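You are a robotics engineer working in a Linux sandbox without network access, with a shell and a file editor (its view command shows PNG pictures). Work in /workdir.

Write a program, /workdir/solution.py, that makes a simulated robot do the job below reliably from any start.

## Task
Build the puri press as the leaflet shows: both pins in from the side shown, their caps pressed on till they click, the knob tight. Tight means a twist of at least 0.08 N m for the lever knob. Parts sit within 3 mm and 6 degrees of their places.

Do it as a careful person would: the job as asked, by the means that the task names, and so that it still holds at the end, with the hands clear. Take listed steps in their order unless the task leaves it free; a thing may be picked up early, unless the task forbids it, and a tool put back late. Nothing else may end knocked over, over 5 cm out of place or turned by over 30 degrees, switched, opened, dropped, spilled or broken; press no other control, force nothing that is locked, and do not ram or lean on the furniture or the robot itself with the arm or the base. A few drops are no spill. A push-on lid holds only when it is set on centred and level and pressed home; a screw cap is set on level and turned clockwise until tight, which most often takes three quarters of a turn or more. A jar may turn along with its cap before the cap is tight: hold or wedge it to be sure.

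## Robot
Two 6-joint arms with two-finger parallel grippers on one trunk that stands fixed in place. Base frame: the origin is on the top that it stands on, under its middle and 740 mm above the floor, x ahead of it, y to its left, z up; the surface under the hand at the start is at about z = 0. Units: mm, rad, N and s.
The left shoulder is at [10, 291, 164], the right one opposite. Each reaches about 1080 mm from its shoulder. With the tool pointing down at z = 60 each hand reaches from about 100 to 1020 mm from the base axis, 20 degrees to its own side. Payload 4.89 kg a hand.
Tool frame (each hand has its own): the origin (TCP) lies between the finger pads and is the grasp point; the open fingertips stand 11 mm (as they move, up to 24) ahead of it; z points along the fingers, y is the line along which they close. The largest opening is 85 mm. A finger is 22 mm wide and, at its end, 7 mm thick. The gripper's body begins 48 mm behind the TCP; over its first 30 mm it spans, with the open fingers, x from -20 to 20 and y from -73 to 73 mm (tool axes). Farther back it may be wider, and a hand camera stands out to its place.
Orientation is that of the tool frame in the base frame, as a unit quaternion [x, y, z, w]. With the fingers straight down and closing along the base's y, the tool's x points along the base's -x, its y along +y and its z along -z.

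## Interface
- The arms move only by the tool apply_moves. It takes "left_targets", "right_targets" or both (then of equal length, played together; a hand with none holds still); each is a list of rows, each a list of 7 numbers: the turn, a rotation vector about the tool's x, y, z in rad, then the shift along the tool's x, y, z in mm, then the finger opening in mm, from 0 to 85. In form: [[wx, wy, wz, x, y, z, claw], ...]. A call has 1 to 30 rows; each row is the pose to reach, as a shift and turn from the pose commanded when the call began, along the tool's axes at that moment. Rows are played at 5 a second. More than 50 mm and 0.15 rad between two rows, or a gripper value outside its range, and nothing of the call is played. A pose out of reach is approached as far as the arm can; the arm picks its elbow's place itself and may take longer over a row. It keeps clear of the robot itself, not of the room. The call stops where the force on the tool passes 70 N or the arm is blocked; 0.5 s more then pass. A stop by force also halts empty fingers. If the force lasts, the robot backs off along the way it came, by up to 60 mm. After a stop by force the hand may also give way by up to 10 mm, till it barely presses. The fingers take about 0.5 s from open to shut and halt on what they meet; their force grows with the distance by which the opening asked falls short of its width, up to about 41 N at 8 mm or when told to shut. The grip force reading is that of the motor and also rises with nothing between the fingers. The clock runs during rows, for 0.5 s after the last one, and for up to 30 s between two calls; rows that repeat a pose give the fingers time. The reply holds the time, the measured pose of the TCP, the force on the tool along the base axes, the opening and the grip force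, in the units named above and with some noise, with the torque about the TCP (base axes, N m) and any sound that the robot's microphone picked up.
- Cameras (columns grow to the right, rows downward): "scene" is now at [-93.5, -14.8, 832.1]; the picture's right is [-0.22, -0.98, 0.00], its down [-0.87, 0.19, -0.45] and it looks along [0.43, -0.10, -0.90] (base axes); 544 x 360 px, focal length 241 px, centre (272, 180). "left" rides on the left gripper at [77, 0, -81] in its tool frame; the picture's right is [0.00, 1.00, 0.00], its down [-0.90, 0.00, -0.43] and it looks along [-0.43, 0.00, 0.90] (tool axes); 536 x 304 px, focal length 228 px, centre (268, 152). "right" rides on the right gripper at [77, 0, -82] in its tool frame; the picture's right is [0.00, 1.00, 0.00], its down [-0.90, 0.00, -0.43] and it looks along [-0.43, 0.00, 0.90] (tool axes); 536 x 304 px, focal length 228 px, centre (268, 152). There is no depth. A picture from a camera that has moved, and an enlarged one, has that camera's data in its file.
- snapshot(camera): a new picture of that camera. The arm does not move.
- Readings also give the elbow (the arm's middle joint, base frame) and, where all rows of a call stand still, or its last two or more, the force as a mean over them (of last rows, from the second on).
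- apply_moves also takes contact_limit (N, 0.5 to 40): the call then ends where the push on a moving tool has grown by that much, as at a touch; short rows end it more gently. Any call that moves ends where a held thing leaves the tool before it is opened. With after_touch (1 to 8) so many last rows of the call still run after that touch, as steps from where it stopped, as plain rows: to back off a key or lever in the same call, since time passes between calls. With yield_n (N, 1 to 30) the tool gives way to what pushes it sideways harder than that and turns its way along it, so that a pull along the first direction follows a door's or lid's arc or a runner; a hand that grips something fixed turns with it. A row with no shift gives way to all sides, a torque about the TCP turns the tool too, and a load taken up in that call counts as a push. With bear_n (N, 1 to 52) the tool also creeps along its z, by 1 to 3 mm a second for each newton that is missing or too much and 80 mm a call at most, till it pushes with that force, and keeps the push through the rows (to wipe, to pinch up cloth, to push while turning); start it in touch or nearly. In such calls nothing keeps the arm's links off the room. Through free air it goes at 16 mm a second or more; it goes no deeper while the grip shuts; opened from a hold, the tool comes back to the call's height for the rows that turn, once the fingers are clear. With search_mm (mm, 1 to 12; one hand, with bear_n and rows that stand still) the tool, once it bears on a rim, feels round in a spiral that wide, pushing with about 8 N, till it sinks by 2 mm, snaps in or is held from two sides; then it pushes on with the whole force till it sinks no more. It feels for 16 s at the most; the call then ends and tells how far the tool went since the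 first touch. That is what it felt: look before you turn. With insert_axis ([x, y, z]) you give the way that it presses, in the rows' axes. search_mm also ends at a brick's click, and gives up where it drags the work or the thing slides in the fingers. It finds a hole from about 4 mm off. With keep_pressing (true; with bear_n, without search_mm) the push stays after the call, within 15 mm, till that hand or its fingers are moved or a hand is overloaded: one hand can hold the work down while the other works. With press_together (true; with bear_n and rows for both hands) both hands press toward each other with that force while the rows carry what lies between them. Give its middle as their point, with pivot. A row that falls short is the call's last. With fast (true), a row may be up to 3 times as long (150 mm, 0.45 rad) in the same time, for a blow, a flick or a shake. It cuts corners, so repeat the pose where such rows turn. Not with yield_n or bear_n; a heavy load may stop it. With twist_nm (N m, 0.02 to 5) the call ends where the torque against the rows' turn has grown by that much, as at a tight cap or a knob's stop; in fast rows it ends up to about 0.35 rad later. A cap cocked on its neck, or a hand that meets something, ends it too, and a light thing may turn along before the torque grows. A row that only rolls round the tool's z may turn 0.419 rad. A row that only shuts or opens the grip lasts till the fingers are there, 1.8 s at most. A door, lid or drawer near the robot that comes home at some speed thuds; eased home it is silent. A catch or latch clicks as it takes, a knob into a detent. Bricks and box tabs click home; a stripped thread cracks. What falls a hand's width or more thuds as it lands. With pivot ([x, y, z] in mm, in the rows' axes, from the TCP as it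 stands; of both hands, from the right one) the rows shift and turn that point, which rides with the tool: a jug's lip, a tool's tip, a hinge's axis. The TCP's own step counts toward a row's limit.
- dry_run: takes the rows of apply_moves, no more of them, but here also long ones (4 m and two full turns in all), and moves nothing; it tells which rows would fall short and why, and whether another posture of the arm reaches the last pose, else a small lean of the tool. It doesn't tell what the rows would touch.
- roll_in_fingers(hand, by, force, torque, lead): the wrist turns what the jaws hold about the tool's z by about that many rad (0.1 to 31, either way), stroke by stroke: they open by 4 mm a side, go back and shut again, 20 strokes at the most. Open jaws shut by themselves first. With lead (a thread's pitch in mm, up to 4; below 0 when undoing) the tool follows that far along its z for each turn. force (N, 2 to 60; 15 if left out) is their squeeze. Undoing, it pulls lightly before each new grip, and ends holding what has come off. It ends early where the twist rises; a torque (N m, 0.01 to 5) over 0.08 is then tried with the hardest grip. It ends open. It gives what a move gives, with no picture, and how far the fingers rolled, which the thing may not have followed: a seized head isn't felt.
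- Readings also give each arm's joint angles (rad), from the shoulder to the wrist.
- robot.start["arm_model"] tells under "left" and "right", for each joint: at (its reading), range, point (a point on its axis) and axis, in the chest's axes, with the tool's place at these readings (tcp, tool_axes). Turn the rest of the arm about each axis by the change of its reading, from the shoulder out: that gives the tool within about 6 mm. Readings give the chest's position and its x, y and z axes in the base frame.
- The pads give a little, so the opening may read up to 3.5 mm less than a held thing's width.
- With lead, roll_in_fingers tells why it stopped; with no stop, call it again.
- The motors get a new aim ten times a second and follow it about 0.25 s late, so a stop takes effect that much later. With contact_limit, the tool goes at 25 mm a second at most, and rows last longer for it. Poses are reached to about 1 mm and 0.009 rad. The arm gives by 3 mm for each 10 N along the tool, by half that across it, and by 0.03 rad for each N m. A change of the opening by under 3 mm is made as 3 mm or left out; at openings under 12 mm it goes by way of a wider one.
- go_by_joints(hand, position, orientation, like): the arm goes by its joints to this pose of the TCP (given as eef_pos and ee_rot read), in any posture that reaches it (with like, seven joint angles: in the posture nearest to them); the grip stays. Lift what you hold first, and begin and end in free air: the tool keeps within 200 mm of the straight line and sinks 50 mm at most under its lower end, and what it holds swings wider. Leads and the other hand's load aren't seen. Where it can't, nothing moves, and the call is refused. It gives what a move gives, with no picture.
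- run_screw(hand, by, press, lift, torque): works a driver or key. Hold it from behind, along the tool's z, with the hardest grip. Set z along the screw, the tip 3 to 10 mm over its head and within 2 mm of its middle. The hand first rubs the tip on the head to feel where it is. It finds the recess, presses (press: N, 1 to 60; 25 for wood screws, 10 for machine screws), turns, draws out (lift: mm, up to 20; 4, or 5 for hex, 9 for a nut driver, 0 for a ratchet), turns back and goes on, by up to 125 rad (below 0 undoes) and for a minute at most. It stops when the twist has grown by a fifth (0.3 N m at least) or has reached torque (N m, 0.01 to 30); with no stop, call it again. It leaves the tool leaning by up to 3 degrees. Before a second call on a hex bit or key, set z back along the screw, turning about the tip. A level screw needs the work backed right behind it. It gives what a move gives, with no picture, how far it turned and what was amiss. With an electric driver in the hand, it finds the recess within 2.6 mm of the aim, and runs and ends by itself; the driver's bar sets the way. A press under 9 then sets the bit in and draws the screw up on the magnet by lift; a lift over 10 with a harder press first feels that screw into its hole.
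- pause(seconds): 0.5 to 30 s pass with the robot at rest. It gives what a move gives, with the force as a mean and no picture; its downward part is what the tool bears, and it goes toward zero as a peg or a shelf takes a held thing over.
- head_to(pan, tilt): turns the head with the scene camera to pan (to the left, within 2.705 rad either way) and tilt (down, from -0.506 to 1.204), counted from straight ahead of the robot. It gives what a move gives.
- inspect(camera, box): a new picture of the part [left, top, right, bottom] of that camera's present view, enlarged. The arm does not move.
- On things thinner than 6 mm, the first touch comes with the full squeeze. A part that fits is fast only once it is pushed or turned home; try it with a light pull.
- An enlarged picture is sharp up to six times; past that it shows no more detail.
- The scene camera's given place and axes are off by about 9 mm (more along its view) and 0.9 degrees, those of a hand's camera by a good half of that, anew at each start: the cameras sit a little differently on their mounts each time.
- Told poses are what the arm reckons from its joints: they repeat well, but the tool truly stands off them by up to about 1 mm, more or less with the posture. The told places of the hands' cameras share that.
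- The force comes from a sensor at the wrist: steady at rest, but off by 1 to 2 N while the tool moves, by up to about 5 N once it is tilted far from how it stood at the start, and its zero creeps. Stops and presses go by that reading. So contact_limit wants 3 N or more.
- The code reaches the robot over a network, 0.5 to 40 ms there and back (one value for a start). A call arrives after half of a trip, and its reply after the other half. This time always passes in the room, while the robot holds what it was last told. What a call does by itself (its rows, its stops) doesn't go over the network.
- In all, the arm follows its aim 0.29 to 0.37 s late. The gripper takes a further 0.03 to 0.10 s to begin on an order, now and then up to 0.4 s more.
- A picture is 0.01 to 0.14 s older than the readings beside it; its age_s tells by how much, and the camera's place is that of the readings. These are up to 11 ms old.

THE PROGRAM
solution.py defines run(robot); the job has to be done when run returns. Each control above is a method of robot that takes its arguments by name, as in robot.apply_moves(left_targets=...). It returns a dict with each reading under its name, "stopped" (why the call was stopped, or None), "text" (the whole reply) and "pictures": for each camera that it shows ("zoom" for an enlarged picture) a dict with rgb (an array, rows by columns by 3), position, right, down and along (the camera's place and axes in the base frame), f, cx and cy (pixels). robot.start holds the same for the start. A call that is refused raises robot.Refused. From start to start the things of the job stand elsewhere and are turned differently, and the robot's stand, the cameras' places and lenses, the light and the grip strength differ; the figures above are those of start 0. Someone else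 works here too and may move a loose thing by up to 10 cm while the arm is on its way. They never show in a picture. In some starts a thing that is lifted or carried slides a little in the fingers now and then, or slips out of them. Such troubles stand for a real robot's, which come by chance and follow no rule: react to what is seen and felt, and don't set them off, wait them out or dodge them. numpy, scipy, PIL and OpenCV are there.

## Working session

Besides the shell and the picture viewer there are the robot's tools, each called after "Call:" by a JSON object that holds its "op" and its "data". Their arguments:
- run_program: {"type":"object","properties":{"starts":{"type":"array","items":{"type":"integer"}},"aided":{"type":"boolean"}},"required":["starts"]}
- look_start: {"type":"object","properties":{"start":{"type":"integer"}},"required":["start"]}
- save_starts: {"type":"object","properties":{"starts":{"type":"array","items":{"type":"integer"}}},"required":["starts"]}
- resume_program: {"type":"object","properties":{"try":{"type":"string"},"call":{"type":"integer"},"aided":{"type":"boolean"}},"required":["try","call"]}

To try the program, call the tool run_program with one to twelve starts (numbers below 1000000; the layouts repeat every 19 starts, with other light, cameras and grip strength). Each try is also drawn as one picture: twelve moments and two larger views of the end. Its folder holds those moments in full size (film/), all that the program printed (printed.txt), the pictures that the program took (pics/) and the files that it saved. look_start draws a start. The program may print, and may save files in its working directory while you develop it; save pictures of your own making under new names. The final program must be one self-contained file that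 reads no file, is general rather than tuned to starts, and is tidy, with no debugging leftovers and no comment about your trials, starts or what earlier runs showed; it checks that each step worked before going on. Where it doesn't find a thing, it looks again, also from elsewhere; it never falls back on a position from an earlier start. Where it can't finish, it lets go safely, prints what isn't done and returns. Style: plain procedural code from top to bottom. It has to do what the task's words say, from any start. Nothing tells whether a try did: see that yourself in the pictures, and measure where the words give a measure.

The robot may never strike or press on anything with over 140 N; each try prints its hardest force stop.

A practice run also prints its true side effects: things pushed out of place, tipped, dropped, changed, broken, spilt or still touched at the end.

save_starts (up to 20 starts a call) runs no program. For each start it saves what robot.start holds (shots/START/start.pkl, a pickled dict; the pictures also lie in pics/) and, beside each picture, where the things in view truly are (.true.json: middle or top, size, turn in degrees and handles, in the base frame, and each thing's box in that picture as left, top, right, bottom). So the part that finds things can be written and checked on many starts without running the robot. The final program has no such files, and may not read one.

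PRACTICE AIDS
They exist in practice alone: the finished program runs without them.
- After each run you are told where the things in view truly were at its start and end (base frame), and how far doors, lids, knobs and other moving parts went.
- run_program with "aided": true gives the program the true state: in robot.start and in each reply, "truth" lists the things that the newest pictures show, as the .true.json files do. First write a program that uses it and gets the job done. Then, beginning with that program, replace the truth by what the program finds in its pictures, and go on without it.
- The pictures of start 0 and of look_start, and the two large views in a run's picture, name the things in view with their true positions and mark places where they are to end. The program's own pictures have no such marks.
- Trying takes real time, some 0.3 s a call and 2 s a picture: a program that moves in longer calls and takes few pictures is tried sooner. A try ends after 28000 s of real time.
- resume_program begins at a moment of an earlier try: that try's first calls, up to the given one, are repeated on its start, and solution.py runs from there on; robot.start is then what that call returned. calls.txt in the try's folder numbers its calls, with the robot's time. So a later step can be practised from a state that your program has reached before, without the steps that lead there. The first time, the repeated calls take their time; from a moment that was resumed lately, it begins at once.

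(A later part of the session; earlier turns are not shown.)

View /workdir/pics/m.png

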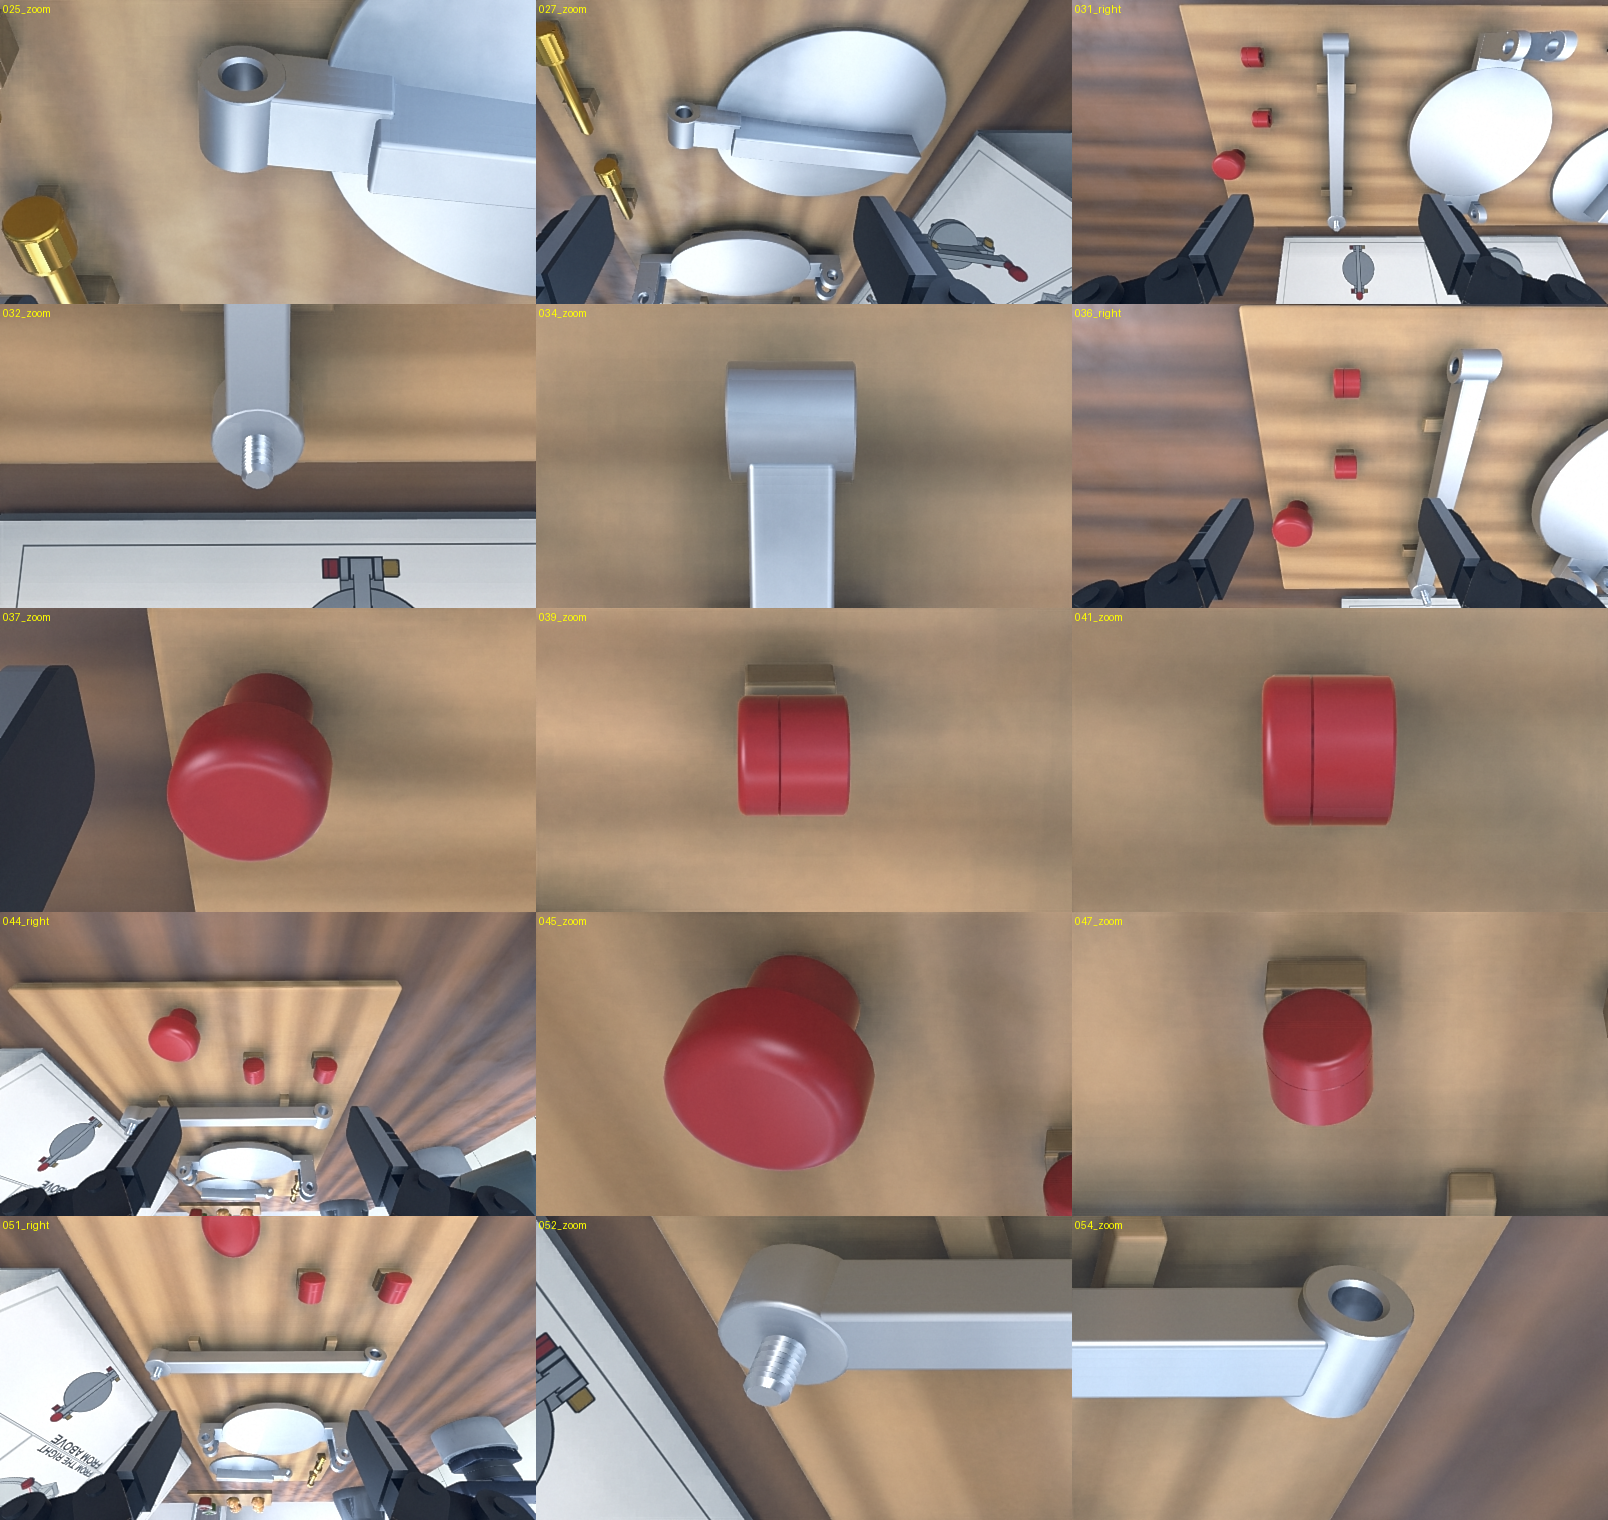

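```bash
cd /workdir; cat > dev/ba0.py <<'E'
import numpy as np, cv2, json, glob, sys, itertools, pickle
from scipy.spatial.transform import Rotation as Rot
from scipy.optimize import least_squares
def load(f):
    c=json.load(open(f[:-4]+'.json')); c={k:np.array(v) if isinstance(v,list) else v for k,v in c.items()}
    c['rgb']=cv2.imread(f)[:,:,::-1].copy(); c['name']=f.split('/')[-1]
    R=np.stack([c['right'],c['down'],c['along']],1); u,_,vt=np.linalg.svd(R); c['R']=u@vt; return c
if __name__=='__main__':
  for hand in ['left','right']:
    cs=[load(f) for f in sorted(glob.glob(f'runs/003_start0/pics/*_{hand}.png'))]
    u=[]
    for c in cs:
        if not u or np.linalg.norm(c['position']-u[-1]['position'])>3: u.append(c)
    cs=u; print([c['name'] for c in cs]); 
    for c in cs: print(c['position'],c['along'])
E
python3 dev/ba0.py; cat runs/003_start0/pics/013_left.json; echo; cat runs/003_start0/pics/014_zoom.json; echo;  cat runs/003_start0/pics/015_left.json; echo; cat runs/003_start0/pics/016_zoom.json
python3 - <<'E'
from PIL import Image
P='/workdir/runs/003_start0/pics/'
a=Image.open(P+'020_zoom.png').crop((170,0,370,210)).resize((800,840),Image.NEAREST)
b=Image.open(P+'013_left.png').crop((190,30,340,230)).resize((600,800),Image.NEAREST)
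W=Image.new('RGB',(1400,840)); W.paste(a,(0,0)); W.paste(b,(800,0)); W.save('/workdir/pics/m.png')
E
```

```text
['000_left.png', '005_left.png', '008_left.png', '013_left.png', '019_left.png', '024_left.png']
[478.4  83.6 437.2] [ 4.306e-01 -7.000e-04 -9.026e-01]
[270.9 151.4 232.5] [ 4.303e-01 -3.000e-04 -9.027e-01]
[164.1 141.2 178.9] [ 4.312e-01 -6.000e-04 -9.023e-01]
[224.8 -49.5 269.7] [ 4.303e-01 -4.000e-04 -9.027e-01]
[333.4 115.9 191.2] [-6.000e-04 -7.458e-01 -6.661e-01]
[332.2 315.8 170.1] [ 0.0011 -0.7486 -0.663 ]
['000_right.png', '031_right.png', '036_right.png', '044_right.png', '051_right.png']
[ 472.3 -366.5  446.1] [ 0.4316 -0.0024 -0.9021]
[ 235.6 -204.3  260.3] [ 0.431   0.0033 -0.9023]
[ 227.  -289.6  178.7] [ 0.4312  0.0047 -0.9022]
[ 299.7 -431.9  151.8] [ 0.0044  0.7439 -0.6684]
[ 344.1 -368.3  179.7] [-0.0035  0.7463 -0.6656]
{"position": [224.8, -49.5, 269.7], "right": [0.0003, 1.0, -0.0002], "down": [0.9027, -0.0002, 0.4303], "along": [0.4303, -0.0004, -0.9027], "f": 227.9, "cx": 268.0, "cy": 152.0, "age_s": 0.076}
{"position": [224.8, -49.5, 269.7], "right": [0.0003, 1.0, -0.0004], "down": [0.9027, -0.0001, 0.4303], "along": [0.4303, -0.0005, -0.9027], "f": 911.6, "cx": 269.2, "cy": -100.8, "age_s": 0.072}
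{"position": [224.8, -49.4, 269.7], "right": [0.0003, 1.0, -0.0005], "down": [0.9027, 0.0, 0.4303], "along": [0.4303, -0.0006, -0.9027], "f": 227.9, "cx": 268.0, "cy": 152.0, "age_s": 0.079}
{"position": [224.8, -49.4, 269.7], "right": [0.0003, 1.0, -0.0007], "down": [0.9027, 0.0001, 0.4304], "along": [0.4304, -0.0008, -0.9027], "f": 911.6, "cx": 270.4, "cy": 508.0, "age_s": 0.095}
```

View /workdir/pics/m.png

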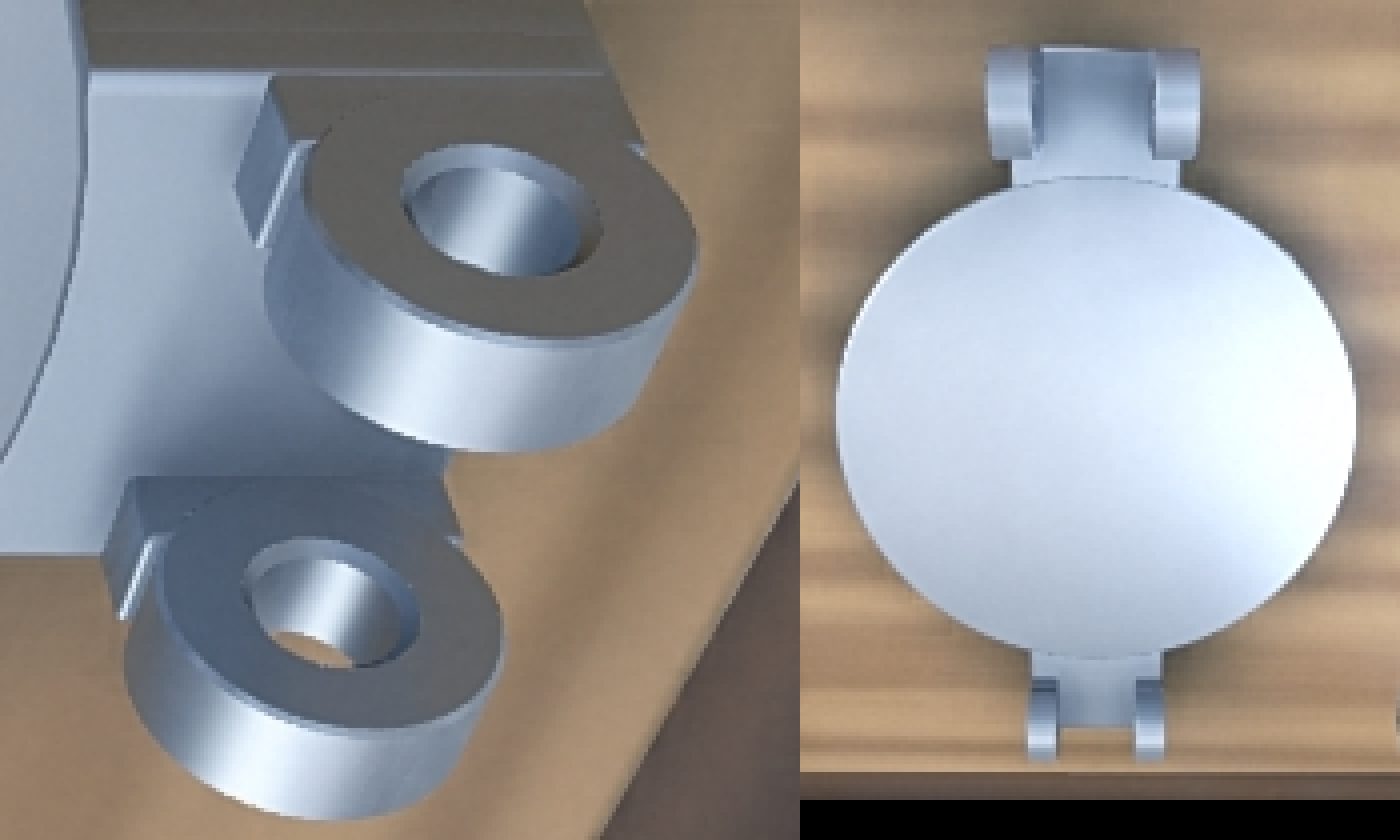

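```bash
cd /workdir; cat > dev/geo.py <<'E'
import numpy as np, cv2
from scipy.spatial.transform import Rotation as Rot
EX,EY,EZ=np.eye(3)
def unit(v):
    v=np.asarray(v,float); return v/(np.linalg.norm(v,axis=-1,keepdims=True)+1e-12)
def turn(w): return Rot.from_rotvec(w).as_matrix()
def frame(p=(0,0,0),R=np.eye(3)):
    T=np.eye(4); T[:3,:3]=R; T[:3,3]=p; return T
def at(T,P): return np.asarray(P,float)@T[:3,:3].T+T[:3,3]
inv=np.linalg.inv
def across(u):
    a=unit(np.cross(u,EZ if abs(u[2])<0.9 else EX)); return a,np.cross(u,a)
def circle(c,u,r,n):
    a,b=across(u); t=(np.arange(n)+0.5)*2*np.pi/n
    e=np.outer(np.cos(t),a)+np.outer(np.sin(t),b)
    return c+r*e,np.cross(u,e),e
def rod(a,b,ra,rb=None,soft=0.5,n=None):
    a,b=np.array(a,float),np.array(b,float); u=unit(b-a); rb=ra if rb is None else rb
    a,b,ra,rb=a+soft*u,b-soft*u,ra-soft,rb-soft
    L=np.linalg.norm(b-a); k=(rb-ra)/L; rows=[]
    for c,r,s in((a,ra,-1),(b,rb,1)):
        P,T,e=circle(c,u,r,n or (120 if r>40 else 40))
        rows.append(np.stack([P,T,np.tile(s*u,(len(P),1)),unit(e-k*u)],1))
    return dict(a=a,u=u,L=L,r=ra,k=k,soft=soft,edges=np.concatenate(rows))
def box(lo,hi,soft=0.6):
    lo,hi=np.array(lo,float)+soft,np.array(hi,float)-soft; c,h=(lo+hi)/2,(hi-lo)/2; rows=[]; E=np.eye(3)
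    for i in range(3):
        j,k=(i+1)%3,(i+2)%3; n=5 if h[i]<7 else 10 if h[i]<30 else 30
        for sj in(-1,1):
            for sk in(-1,1):
                for t in (np.arange(n)+0.5)/n*2-1:
                    rows.append([c+t*h[i]*E[i]+sj*h[j]*E[j]+sk*h[k]*E[k],E[i],sj*E[j],sk*E[k]])
    return dict(c=c,h=h,soft=soft,edges=np.array(rows))
def ring(c,u,r):
    u=np.array(u,float); P,T,e=circle(np.array(c,float),u,r,28); N=np.tile(u,(len(P),1))
    return dict(soft=0,edges=np.stack([P,T,N,N],1))
def gap(model,P):
    best=np.full(P.shape[:-1],1e3)
    for s in model:
        if 'h' in s: q=np.abs(P-s['c'])-s['h']
        elif 'L' in s:
            d=P-s['a']; t=d@s['u']; rho=np.sqrt(np.maximum((d*d).sum(-1)-t*t,0))
            q=np.stack([np.abs(t-s['L']/2)-s['L']/2,rho-s['r']-s['k']*np.clip(t,0,s['L'])],-1)
        else: continue
        best=np.minimum(best,np.linalg.norm(np.maximum(q,0),axis=-1)+np.minimum(q.max(-1),0)-s['soft'])
    return best
def contours(model,eye):
    """points, tangents, outward normals, kind (1 outline, 0 crease, -1 hidden)"""
    out=[]
    for s in model:
        P,T,N1,N2=s['edges'].transpose(1,0,2); v=unit(eye-P)
        f1,f2=(N1*v).sum(1),(N2*v).sum(1)
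        n=unit(np.cross(T,v)); n*=np.where(((N1+N2)*n).sum(1)<0,-1,1)[:,None]
        sil=f1*f2<0; crease=(f1>0.0)&(f2>0.0)&(s['soft']<1.1)
        Q=P+s['soft']*np.where(sil[:,None],n,unit(N1+N2))
        out.append((Q,T,n,np.where(sil,1,np.where(crease,0,-1))))
        if 'L' in s:
            d=eye-s['a']; h=d@s['u']; e0=d-h*s['u']; rho=np.linalg.norm(e0); e0/=rho; c=(s['r']+s['soft']+s['k']*h)/rho
            m=5 if s['L']<11 else 10 if s['L']<30 else 20
            t=(np.arange(m)+0.5)/m*s['L']; ok=abs(c)<0.98; c=np.clip(c,-1,1)
            for side in(-1,1):
                e=c*e0+side*np.sqrt(1-c*c)*np.cross(s['u'],e0); n=unit(e-s['k']*s['u'])
                Q=s['a']+np.outer(t,s['u'])+np.outer(s['r']+s['k']*t,e)+s['soft']*n
                out.append((Q,np.tile(unit(s['u']+s['k']*e),(m,1)),np.tile(n,(m,1)),np.full(m,1 if ok else -1)))
    return [np.concatenate(x) for x in zip(*out)]
def hidden(model,P,eye,reach=150):
    v=unit(eye-P); t=np.full(len(P),0.0); hit=np.zeros(len(P),bool); live=np.arange(len(P))
    for _ in range(40):
        g=gap(model,P[live]+t[live,None]*v[live]); hit[live[g<-0.15]]=True
        t[live]+=np.maximum(g,0)+0.8+0.03*t[live]; live=live[(g>=-0.15)&(t[live]<reach)]
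        if not len(live): break
    return hit
def project(c,P):
    q=(np.asarray(P,float)-c['T'][:3,3])@c['T'][:3,:3]
    return q[...,:2]/q[...,2:]*c['f']+[c['cx'],c['cy']]
def slope(c,P,m):
    q=(P-c['T'][:3,3])@c['T'][:3,:3]
    g=np.c_[m,-(m*q[:,:2]).sum(1)/q[:,2]]*c['f']/q[:,2:]
    return g@c['T'][:3,:3].T
def img_normal(c,P,T,n):
    uv=project(c,P); t=unit(project(c,P+0.1*T)-uv); m=np.stack([-t[:,1],t[:,0]],1)
    return uv,m*np.where(((project(c,P+0.1*n)-uv)*m).sum(1)<0,-1,1)[:,None]
def profiles(c,uv,m,span):
    d=np.arange(-2*int(span)-2,2*int(span)+3)*0.5; t=np.stack([-m[:,1],m[:,0]],1); acc=0
    for s in(-1.5,0,1.5):
        X=(uv[:,None]+s*t[:,None]+d[:,None]*m[:,None]-0.5).astype(np.float32)
        acc=acc+cv2.remap(c['img'],X[...,0],X[...,1],cv2.INTER_CUBIC,borderMode=cv2.BORDER_REPLICATE)/3
    return d[1:-1],acc[:,2:]-acc[:,:-2]
def features(rgb):
    x=cv2.GaussianBlur(rgb.astype(np.float32),(0,0),0.6)
    return x
E
cat > dev/meas.py <<'E'
import sys; sys.path.insert(0,'/workdir/dev')
from geo import *
from ba0 import load
import glob,pickle,os
def base(g):
    m=[rod([0,0,g['bz0']],[0,0,g['bz1']],75,soft=0.6),box([-g['bx'],-g['yo'],g['bz0']],[g['bx'],g['yo'],g['bzb']])]
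    for x,z in((g['hx'],g['hz1']),(-g['hx'],g['hz2'])):
        for s in(-1,1):
            m+=[rod([x,s*g['yi'],z],[x,s*g['yo'],z],g['lr']),
                box([x-g['pw'],min(s*g['yi'],s*g['yo']),g['bzb']-2],[x+g['pw'],max(s*g['yi'],s*g['yo']),z-g['pt']]),
                ring([x,s*g['yo'],z],[0,s,0],g['hr']),ring([x,s*g['yi'],z],[0,-s,0],g['hr'])]
    return m
def plate(g):
    return [rod([0,0,0],[0,0,g['pth']],75,soft=0.6),box([g['r0'],-g['rw'],1],[g['r1'],g['rw'],g['rh']]),
      box([g['n0'],-g['nw'],g['nz0']],[g['ex']-4,g['nw'],g['nz1']]),rod([g['ex'],-g['ew'],g['ez']],[g['ex'],g['ew'],g['ez']],g['er']),
      ring([g['ex'],g['ew'],g['ez']],[0,1,0],g['ehr']),ring([g['ex'],-g['ew'],g['ez']],[0,-1,0],g['ehr'])]
def lever(g):
    return [rod([0,-g['ew'],0],[0,g['ew'],0],g['er']),ring([0,g['ew'],0],[0,1,0],g['ehr']),ring([0,-g['ew'],0],[0,-1,0],g['ehr']),
      box([4,-g['lw'],-g['lh']],[g['sx'],g['lw'],g['lh']]),rod([g['sx'],0,-g['sh']],[g['sx'],0,g['sh']],g['sr']),rod([g['sx'],0,0],[g['sx'],0,g['st']],g['ss'],soft=0.9)]
def pin(g):
    return [rod([-g['ph'],0,0],[0,0,0],8,soft=1.0),rod([-2,0,0],[g['pl']-g['ptl'],0,0],g['pr'],soft=0),rod([g['pl']-g['ptl'],0,0],[g['pl'],0,0],g['pr'],g['ptr'],soft=0)]
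def cap(g): return [rod([-g['cl'],0,0],[0,0,0],g['cr'],soft=1.2)]
def knob(g): return [rod([0,0,0],[0,0,20],g['kr'],soft=1.0),rod([0,0,g['kz']],[0,0,g['kt']],g['kR'],soft=g['ks'])]
G=dict(bz0=8,bz1=20,bx=104,bzb=18,yo=21,yi=13,hx=92,hz1=34,hz2=53,lr=12,pw=12,pt=7,hr=5.3,
 pth=6,r0=-70,r1=52,rw=8,rh=26,n0=50,nw=11,nz0=6,nz1=20,ex=92,ew=12,ez=14,er=11,ehr=5.3,
 lw=7,lh=7,sx=205,sh=7.5,sr=11,st=19,ss=4,ph=16,pl=54,ptl=4,pr=4,ptr=2,cl=16,cr=9,kr=9,kz=14,kt=32,kR=16,ks=4)
def rz(d): return turn(EZ*np.radians(d))
B=dict(base=[base,frame([332,-50,12])],plate=[plate,frame([377,148,12],rz(172))],lever=[lever,frame([240.5,-205,29])],
 pin1=[pin,frame([235.5,212,26],rz(-85))],pin2=[pin,frame([235.5,108,26],rz(-85))],
 cap1=[cap,frame([249,-275,28],rz(90))],cap2=[cap,frame([309,-275,28],rz(90))],knob=[knob,frame([361,-325,12])])
def loadall(run):
    cs=[]
    for f in sorted(glob.glob(run+'/pics/*.png'))[3:]:
        c=load(f); c['T0']=frame(c['position'],c['R']); c['T']=c['T0']; c['img']=features(c['rgb'])
        if 'zoom' in f: c['hand']=cs[-1]['hand']
        else: c['hand']=f.split('_')[-1][:-4]
        if 'zoom' not in f and any(np.linalg.norm(o['position']-c['position'])<2 for o in cs): continue
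        cs.append(c)
    return cs
def draw(c,B,G,sc=2):
    im=cv2.resize(c['rgb'],None,fx=sc,fy=sc,interpolation=cv2.INTER_CUBIC)
    for k,(fn,T) in B.items():
        m=fn(G); eye=at(inv(T),c['T'][:3,3]); P,Tn,n,kind=contours(m,eye); ok=kind>=0; ok[ok]=~hidden(m,P[ok]+0.3*n[ok]*kind[ok,None],eye)
        W=at(T,P[ok]); fr=(W-c['T'][:3,3])@c['T'][:3,2]>20
        for p,kk in zip(project(c,W[fr]),kind[ok][fr]):
            if abs(p).max()<2000: cv2.circle(im,(int(p[0]*sc*16-8),int(p[1]*sc*16-8)),20,(0,255,0) if kk else (255,0,255),-1,cv2.LINE_AA,4)
    return im
def sheet(ims,cols,out='/workdir/pics/m.png'):
    while len(ims)%cols: ims.append(ims[0]*0)
    cv2.imwrite(out,np.vstack([np.hstack(ims[i:i+cols]) for i in range(0,len(ims),cols)])[:,:,::-1])
if __name__=='__main__':
    cs=loadall('runs/003_start0'); D={c['name'][:3]:c for c in cs}
    sheet([draw(D[k],B,G,1) for k in ['013','014','016','020','022','025','006','011','031','052','054','045']],3)
E
python3 dev/meas.py
```

```text
(no output)
```

View /workdir/pics/m.png

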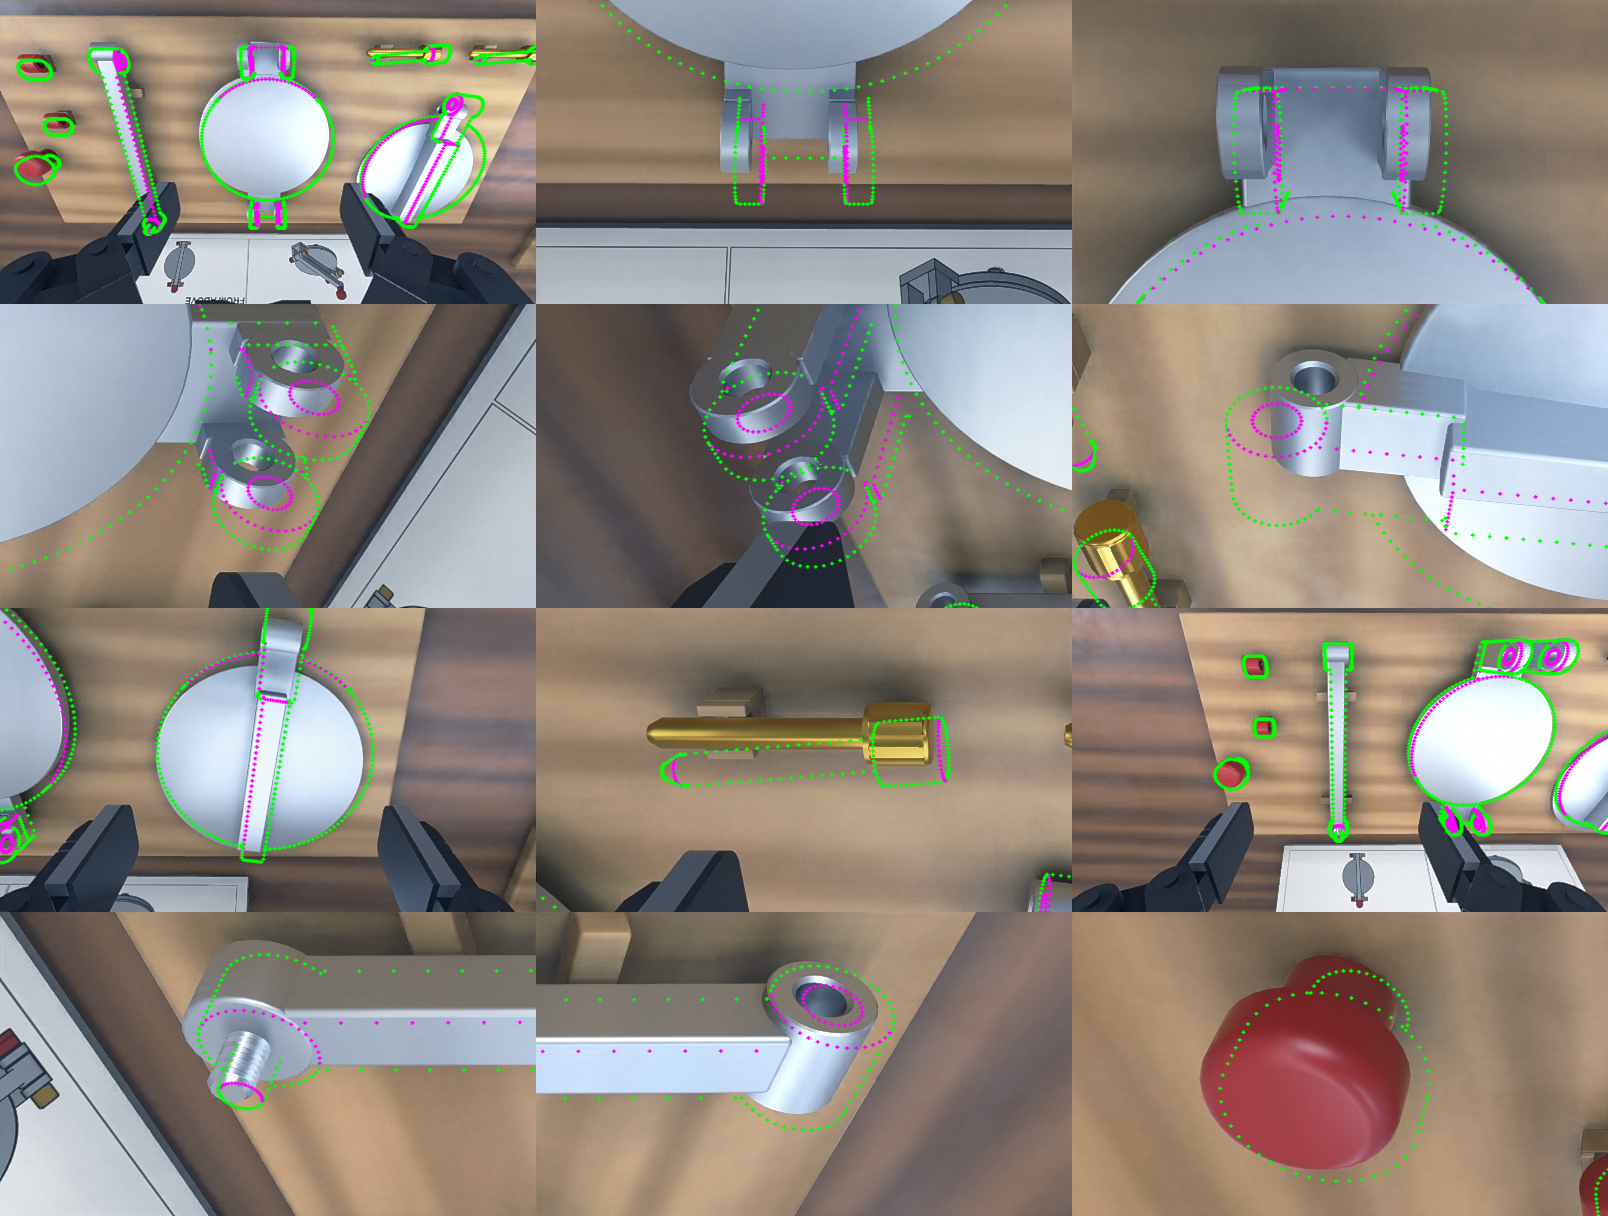

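```bash
cd /workdir; cat > dev/meas2.py <<'E'
from meas import *
import meas
from scipy.ndimage import maximum_filter1d
G=dict(G); G.update(pR=71,ex=92,hx=92)
def plate2(g):
    m=plate(g); m[0]=rod([0,0,0],[0,0,g['pth']],g['pR'],soft=0.6); return m
B['plate'][0]=plate2; B['pin1'][1]=frame([237,212,26],rz(-90)); B['pin2'][1]=frame([237,108,26],rz(-90))
def tw(T,x): return frame(T[:3,3]+x[:3],turn(x[3:]/100)@T[:3,:3])
def match(c,m,T,span,shift):
    eye=at(inv(T),c['T'][:3,3]); P,Tn,n,kind=contours(m,eye); W=at(T,P); ok=(kind>=0)&((W-c['T'][:3,3])@c['T'][:3,2]>30)
    uv,mm=img_normal(c,W,Tn@T[:3,:3].T,n@T[:3,:3].T); ok&=(uv>4).all(1)&(uv<[532,300]).all(1)
    idx=np.flatnonzero(ok)
    if len(idx)<15: return
    idx=idx[~hidden(m,P[idx]+0.3*n[idx]*kind[idx,None],eye)]
    dark=cv2.dilate((c['rgb'].max(2)<62).astype(np.uint8),np.ones((9,9)))
    idx=idx[dark[uv[idx,1].astype(int),uv[idx,0].astype(int)]==0]
    if len(idx)<15: return
    uv,mm=uv[idx],mm[idx]; d,g=profiles(c,uv,mm,span+shift*1.5+1); s=np.linalg.norm(g,axis=2); e=s/(s+15)
    off=np.zeros(len(idx))
    if shift:
        ee=maximum_filter1d(e,int(span)*2+1,axis=1)+e*0.5
        H=np.stack(np.meshgrid(*[np.arange(-shift,shift+.1,1)]*2),-1).reshape(-1,2)
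        k=np.rint((H@mm.T-d[0])*2).astype(int); off=mm@H[ee[np.arange(len(idx)),k].sum(1).argmax()]
    pk=(s>=np.roll(s,1,1))&(s>=np.roll(s,-1,1)); pk[:,0]=pk[:,-1]=False
    sc=pk*e*np.exp(-0.5*((d-off[:,None])/span)**2)*(abs(d-off[:,None])<=span); k=np.clip(sc.argmax(1),1,len(d)-2); r=np.arange(len(idx))
    a,b,cc=s[r,k-1],s[r,k],s[r,k+1]; dd=d[k]+0.25*(a-cc)/np.minimum(a-2*b+cc,-1e-6)
    good=(sc[r,k]>0.2)
    return idx[good],(uv+dd[:,None]*mm)[good],mm[good],np.where(kind[idx][good]==1,1,0.5)
def solve(cs,B,G,cam,sched,keys,fixed=()):
  G0=dict(G); B0={k:v[1].copy() for k,v in B.items()}
  views=sorted({(c['hand'],)+tuple(np.round(c['position']/5)) for c in cs})
  vi=[]; cen=[]
  for c in cs:
      j=[i for i,p in enumerate(cen) if np.linalg.norm(p-c['position'])<3]
      if not j: cen.append(c['position']); j=[len(cen)-1]
      vi.append(j[0])
  names=list(B); nb=len(names); N=12+6*nb+len(keys)+3*len(cen); x=np.zeros(N); x[:12]=cam
  sig=np.r_[[6,6,6,1,1,1]*2,sum([[.05,.05,.05,.01,.01,.01] if k in fixed else [3,3,.05,.01,.01,3] if k in('plate','knob') else [2,2,1,.01,.01,1] for k in names],[]),[2]*len(keys),[.5]*3*len(cen)]
  def state(x):
      g=dict(G0); g.update({k:G0[k]+x[12+6*nb+i] for i,k in enumerate(keys)})
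      return g,{k:tw(B0[k],x[12+6*i:18+6*i]) for i,k in enumerate(names)}
  def camT(x,i):
      c=cs[i]; o=0 if c['hand']=='left' else 6; T=c['T0']@frame(x[o:o+3],turn(x[o+3:o+6]/100)); j=12+6*nb+len(keys)+3*vi[i]; T[:3,3]+=x[j:j+3]; return T
  for span,shift in sched:
      g,Ts=state(x); M={k:B[k][0](g) for k in names}; Js=[];rs=[];ws=[]
      Mk={k:{} for k in names}
      for j,key in enumerate(keys):
          g2=dict(g); g2[key]+=0.01
          for k in names:
              m2=B[k][0](g2)
              if any(a['edges'].shape!=b['edges'].shape or abs(a['edges']-b['edges']).max()>1e-9 for a,b in zip(m2,M[k])): Mk[k][j]=m2
      for i,c in enumerate(cs):
          c['T']=camT(x,i)
          for bi,k in enumerate(names):
              T=Ts[k]; ppm=c['f']/np.linalg.norm(T[:3,3]-c['T'][:3,3])
              r=match(c,M[k],T,max(span*ppm,1.5),int(min(shift*ppm,45)))
              if r is None or len(r[0])<10: continue
              idx,tg,mm,w=r; eye=at(inv(T),c['T'][:3,3]); P=contours(M[k],eye)[0]; W=at(T,P[idx]); gg=slope(c,W,mm)
              J=np.zeros((len(idx),N)); o=0 if c['hand']=='left' else 6; R=c['T'][:3,:3]
              J[:,o:o+3]=-gg@R; J[:,o+3:o+6]=-np.cross(W-c['T'][:3,3],gg)@R/100
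              J[:,12+6*bi:15+6*bi]=gg; J[:,15+6*bi:18+6*bi]=np.cross(W-T[:3,3],gg)/100
              for j,m2 in Mk[k].items():
                  P2=contours(m2,eye)[0]
                  if P2.shape==P.shape: J[:,12+6*nb+j]=np.clip(((at(T,P2[idx])-W)*gg).sum(1)/0.01,-3*ppm,3*ppm)
              j=12+6*nb+len(keys)+3*vi[i]; J[:,j:j+3]=-gg
              s=max(0.4,0.12*ppm); Js.append(J/s); rs.append(((tg-project(c,W))*mm).sum(1)/s); ws.append(w)
      J,r,w=np.vstack(Js),np.concatenate(rs),np.concatenate(ws); dx=np.zeros(N)
      for it in range(8):
          ww=w/(1+((r-J@dx)/(max(1.,span*4)*(1 if it>2 else 5)))**2)/4
          A=J.T@(J*ww[:,None])+np.diag(1/sig**2); dx=np.linalg.solve(A,J.T@(ww*r)-x/sig**2)
      x+=dx; print(span,shift,len(r),np.median(abs(r-J@dx)).round(2),x[:12].round(2))
  g,Ts=state(x)
  for i,c in enumerate(cs): c['T']=camT(x,i)
  for k in names: B[k][1]=Ts[k]; print(k,Ts[k][:3,3].round(2),np.degrees(Rot.from_matrix(Ts[k][:3,:3]).as_rotvec()).round(2))
  sd=np.sqrt(np.diag(inv(A)))
  print(' '.join(f'{k}={g[k]:.2f}({sd[12+6*nb+i]:.2f})' for i,k in enumerate(keys))); print(x[12+6*nb+len(keys):].reshape(-1,3).round(2).tolist())
  return g,x[:12]
if __name__=='__main__':
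    cs=loadall('runs/003_start0'); D={c['name'][:3]:c for c in cs}
    B['plate'][1]=frame([377,150,12],rz(172))
    G,cam=solve(cs,B,G,np.zeros(12),[(1.5,9),(1.5,4),(1.5,3),(1.5,0),(1.2,0),(1,0),(1,0),(.7,0),(.7,0),(.5,0),(.5,0)],list(G),fixed=['base'])
    pickle.dump((G,cam,{k:v[1] for k,v in B.items()}),open('dev/g1.pkl','wb'))
    sheet([draw(D[k],B,G,1) for k in ['013','014','016','020','022','025','006','011','034','052','054','045']],3)
E
time python3 dev/meas2.py
```

```text
1.5 9 11531 1.72 [ 3.29  5.83 -2.1   0.1   0.1  -0.99  0.29  0.45 -0.08 -0.24  0.76  0.08]
1.5 4 13129 1.09 [ 3.13  5.62 -2.14 -0.15  0.27 -0.76  0.89  0.31  0.13 -0.19  0.55  0.11]
1.5 3 13222 1.06 [ 2.99  5.05 -2.06 -0.26  0.39 -0.7   1.06  0.18  0.74 -0.17  0.52  0.07]
1.5 0 13459 0.98 [ 2.96  5.12 -2.35 -0.28  0.45 -0.67  1.15  0.35  0.7  -0.19  0.5   0.03]
1.2 0 13447 0.96 [ 3.01  5.16 -2.41 -0.28  0.45 -0.68  1.19  0.46  0.67 -0.17  0.49  0.01]
1 0 13447 0.93 [ 3.01  5.19 -2.33 -0.28  0.44 -0.67  1.28  0.55  0.77 -0.16  0.48  0.  ]
1 0 13515 0.92 [ 3.03  5.19 -2.4  -0.28  0.44 -0.67  1.32  0.56  0.76 -0.16  0.47  0.  ]
0.7 0 13417 0.88 [ 3.04  5.25 -2.3  -0.28  0.42 -0.65  1.42  0.64  0.85 -0.15  0.45  0.  ]
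0.7 0 13384 0.87 [ 3.04  5.31 -2.3  -0.26  0.42 -0.64  1.43  0.61  0.86 -0.16  0.45  0.02]
0.5 0 13332 0.84 [ 3.01  5.5  -2.38 -0.23  0.43 -0.62  1.45  0.65  0.82 -0.18  0.45  0.02]
0.5 0 13294 0.82 [ 3.    5.66 -2.5  -0.2   0.43 -0.62  1.41  0.62  0.73 -0.19  0.45  0.02]
base [332.02 -49.99  12.  ] [-0.  0. -0.]
plate [389.5  148.26  12.05] [  0.    -0.   172.03]
lever [ 238.91 -205.29   27.62] [ 0.   -0.    0.01]
pin1 [236.56 219.72  24.43] [  0.     0.   -90.22]
pin2 [236.83 108.02  24.65] [ -0.    -0.   -90.08]
cap1 [ 249.41 -275.25   27.95] [ 0.   -0.   89.98]
cap2 [ 309.48 -275.25   28.01] [ 0.   -0.   90.11]
knob [ 361.18 -325.61   11.96] [-0.  0.  0.]
bz0=9.58(0.18) bz1=19.18(0.12) bx=104.06(0.06) bzb=18.85(0.13) yo=21.26(0.02) yi=12.80(0.02) hx=93.22(0.04) hz1=35.05(0.13) hz2=53.58(0.13) lr=11.08(0.02) pw=10.74(0.02) pt=8.76(0.11) hr=5.52(0.04) pth=3.60(0.14) r0=-58.02(0.12) r1=61.96(0.09) rw=8.56(0.05) rh=24.07(0.13) n0=58.92(0.09) nw=11.41(0.06) nz0=0.45(0.21) nz1=16.01(0.15) ex=99.32(0.10) ew=11.58(0.03) ez=11.38(0.15) er=9.88(0.03) ehr=5.51(0.05) lw=8.00(0.04) lh=7.40(0.05) sx=205.60(0.13) sh=7.84(0.06) sr=11.87(0.03) st=20.49(0.06) ss=3.28(0.03) ph=16.06(0.06) pl=56.95(0.10) ptl=4.65(0.09) pr=3.71(0.02) ptr=3.69(0.06) cl=16.04(0.05) cr=8.87(0.02) kr=10.09(0.06) kz=14.85(0.33) kt=31.67(0.29) kR=15.91(0.04) ks=4.57(0.48) pR=74.87(0.06)
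[[-0.41, 0.29, -0.1], [-0.24, 0.13, -0.56], [-0.19, 0.05, 0.29], [-0.25, -0.64, 0.59], [-0.2, -0.01, 0.11], [0.08, -0.41, -0.19], [0.19, -0.73, -0.07], [-0.68, -0.06, 0.25], [-0.48, -0.28, -0.11]]
real	0m29.355s
user	0m30.611s
sys	0m0.187s
```

View /workdir/pics/m.png

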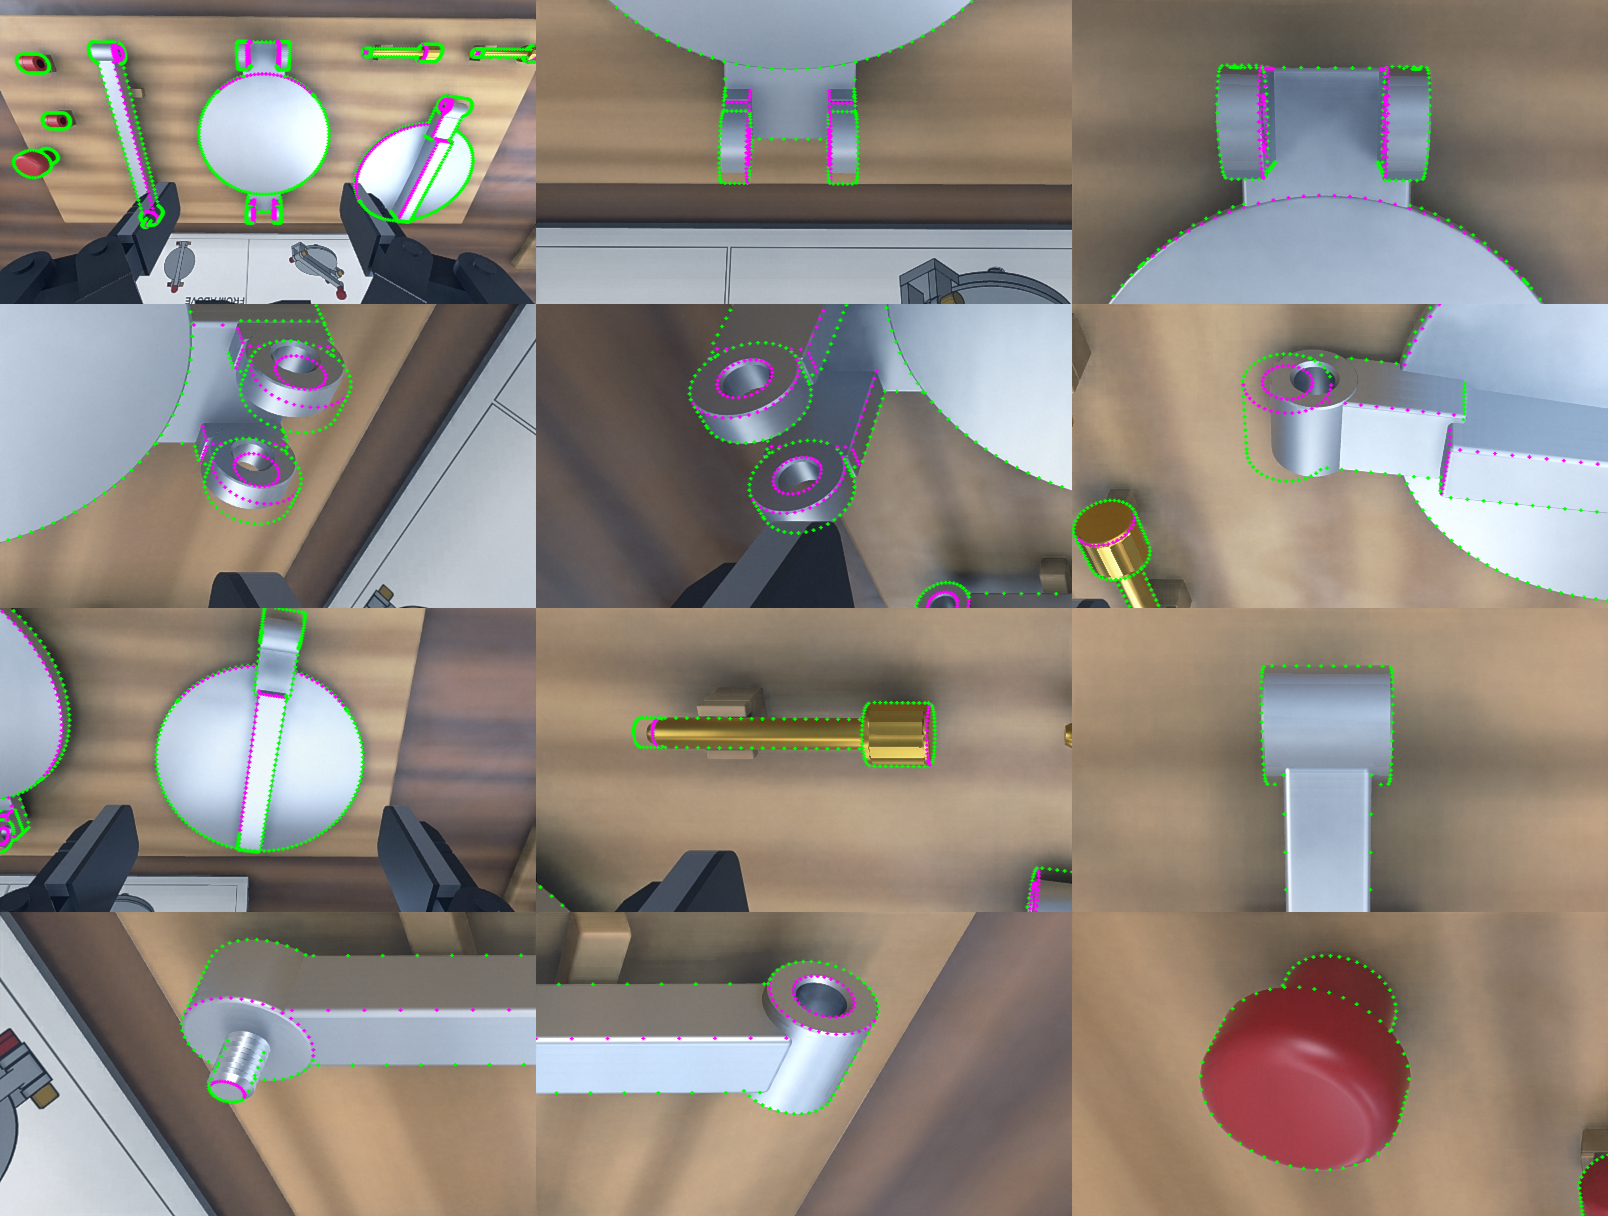

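```bash
cd /workdir; cat > dev/meas3.py <<'E'
from meas2 import *
G,cam,Ts=pickle.load(open('dev/g1.pkl','rb'))
for k in B: B[k][1]=Ts[k]
G.update(hz1=32,hz2=54,hx=93,ex=93,ez=12,pl=54,ptl=4,ptr=2,pr=3.8,pth=5,nz0=5,nz1=17,bz1=20,bzb=20,bz0=10,rh=26,rw=8,ss=4,st=20,pt=6,lh=8,sh=8)
B['pin1'][1]=frame([237,212,26],rz(-90)); B['pin2'][1]=frame([237,108,26],rz(-90))
cs=loadall('runs/003_start0'); D={c['name'][:3]:c for c in cs}
G,cam=solve(cs,B,G,cam,[(1.,2),(1.,1),(1,0),(1,0),(.7,0),(.7,0),(.5,0),(.5,0),(.5,0)],list(G),fixed=['base'])
pickle.dump((G,cam,{k:v[1] for k,v in B.items()}),open('dev/g2.pkl','wb'))
sheet([draw(D[k],B,G,1) for k in ['020','022','025','027','009','011','019','052','051']],3)
E
python3 dev/meas3.py | tail -12
```

```text
0.5 0 13914 0.65 [ 2.51  6.7  -3.64 -0.01  0.65 -0.52  1.25  0.82  0.22 -0.25  0.54  0.03]
0.5 0 13924 0.66 [ 2.49  6.71 -3.67 -0.    0.66 -0.52  1.24  0.81  0.21 -0.25  0.54  0.03]
base [332.06 -49.97  12.  ] [-0.  0. -0.]
plate [389.06 148.52  12.04] [ -0.     0.   171.91]
lever [ 238.91 -205.31   28.25] [ 0.   -0.    0.01]
pin1 [236.56 212.43  26.03] [ -0.    -0.   -90.28]
pin2 [236.7  108.09  26.03] [ -0.    -0.   -90.13]
cap1 [ 249.36 -275.24   28.42] [ 0.   -0.   89.97]
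cap2 [ 309.49 -275.22   28.44] [ 0.   -0.   90.14]
knob [ 361.29 -325.62   11.95] [-0.  0. -0.]
bz0=10.37(0.17) bz1=19.98(0.11) bx=104.01(0.07) bzb=19.85(0.13) yo=21.43(0.02) yi=12.62(0.02) hx=93.25(0.03) hz1=31.01(0.11) hz2=54.40(0.12) lr=11.07(0.02) pw=10.47(0.02) pt=5.82(0.10) hr=5.53(0.03) pth=4.99(0.12) r0=-58.01(0.11) r1=61.62(0.09) rw=8.56(0.05) rh=25.59(0.11) n0=58.88(0.10) nw=11.37(0.06) nz0=5.05(0.18) nz1=17.78(0.12) ex=93.35(0.07) ew=11.57(0.02) ez=10.93(0.11) er=9.94(0.03) ehr=5.57(0.05) lw=8.02(0.04) lh=7.39(0.05) sx=205.49(0.12) sh=7.84(0.06) sr=11.91(0.03) st=19.91(0.08) ss=3.88(0.04) ph=16.11(0.05) pl=54.47(0.06) ptl=2.55(0.05) pr=3.87(0.02) ptr=2.19(0.06) cl=16.06(0.05) cr=8.89(0.02) kr=9.93(0.05) kz=15.27(0.33) kt=32.03(0.29) kR=15.93(0.04) ks=4.51(0.48) pR=74.97(0.05)
[[-0.83, 0.52, 0.27], [-0.71, 0.45, -0.04], [-0.28, -0.04, 0.18], [-0.32, -1.08, 0.24], [-0.59, -0.76, 0.14], [-0.0, -0.45, -0.18], [0.1, -0.68, -0.11], [-0.68, -0.04, 0.27], [-0.46, -0.15, -0.04]]
```

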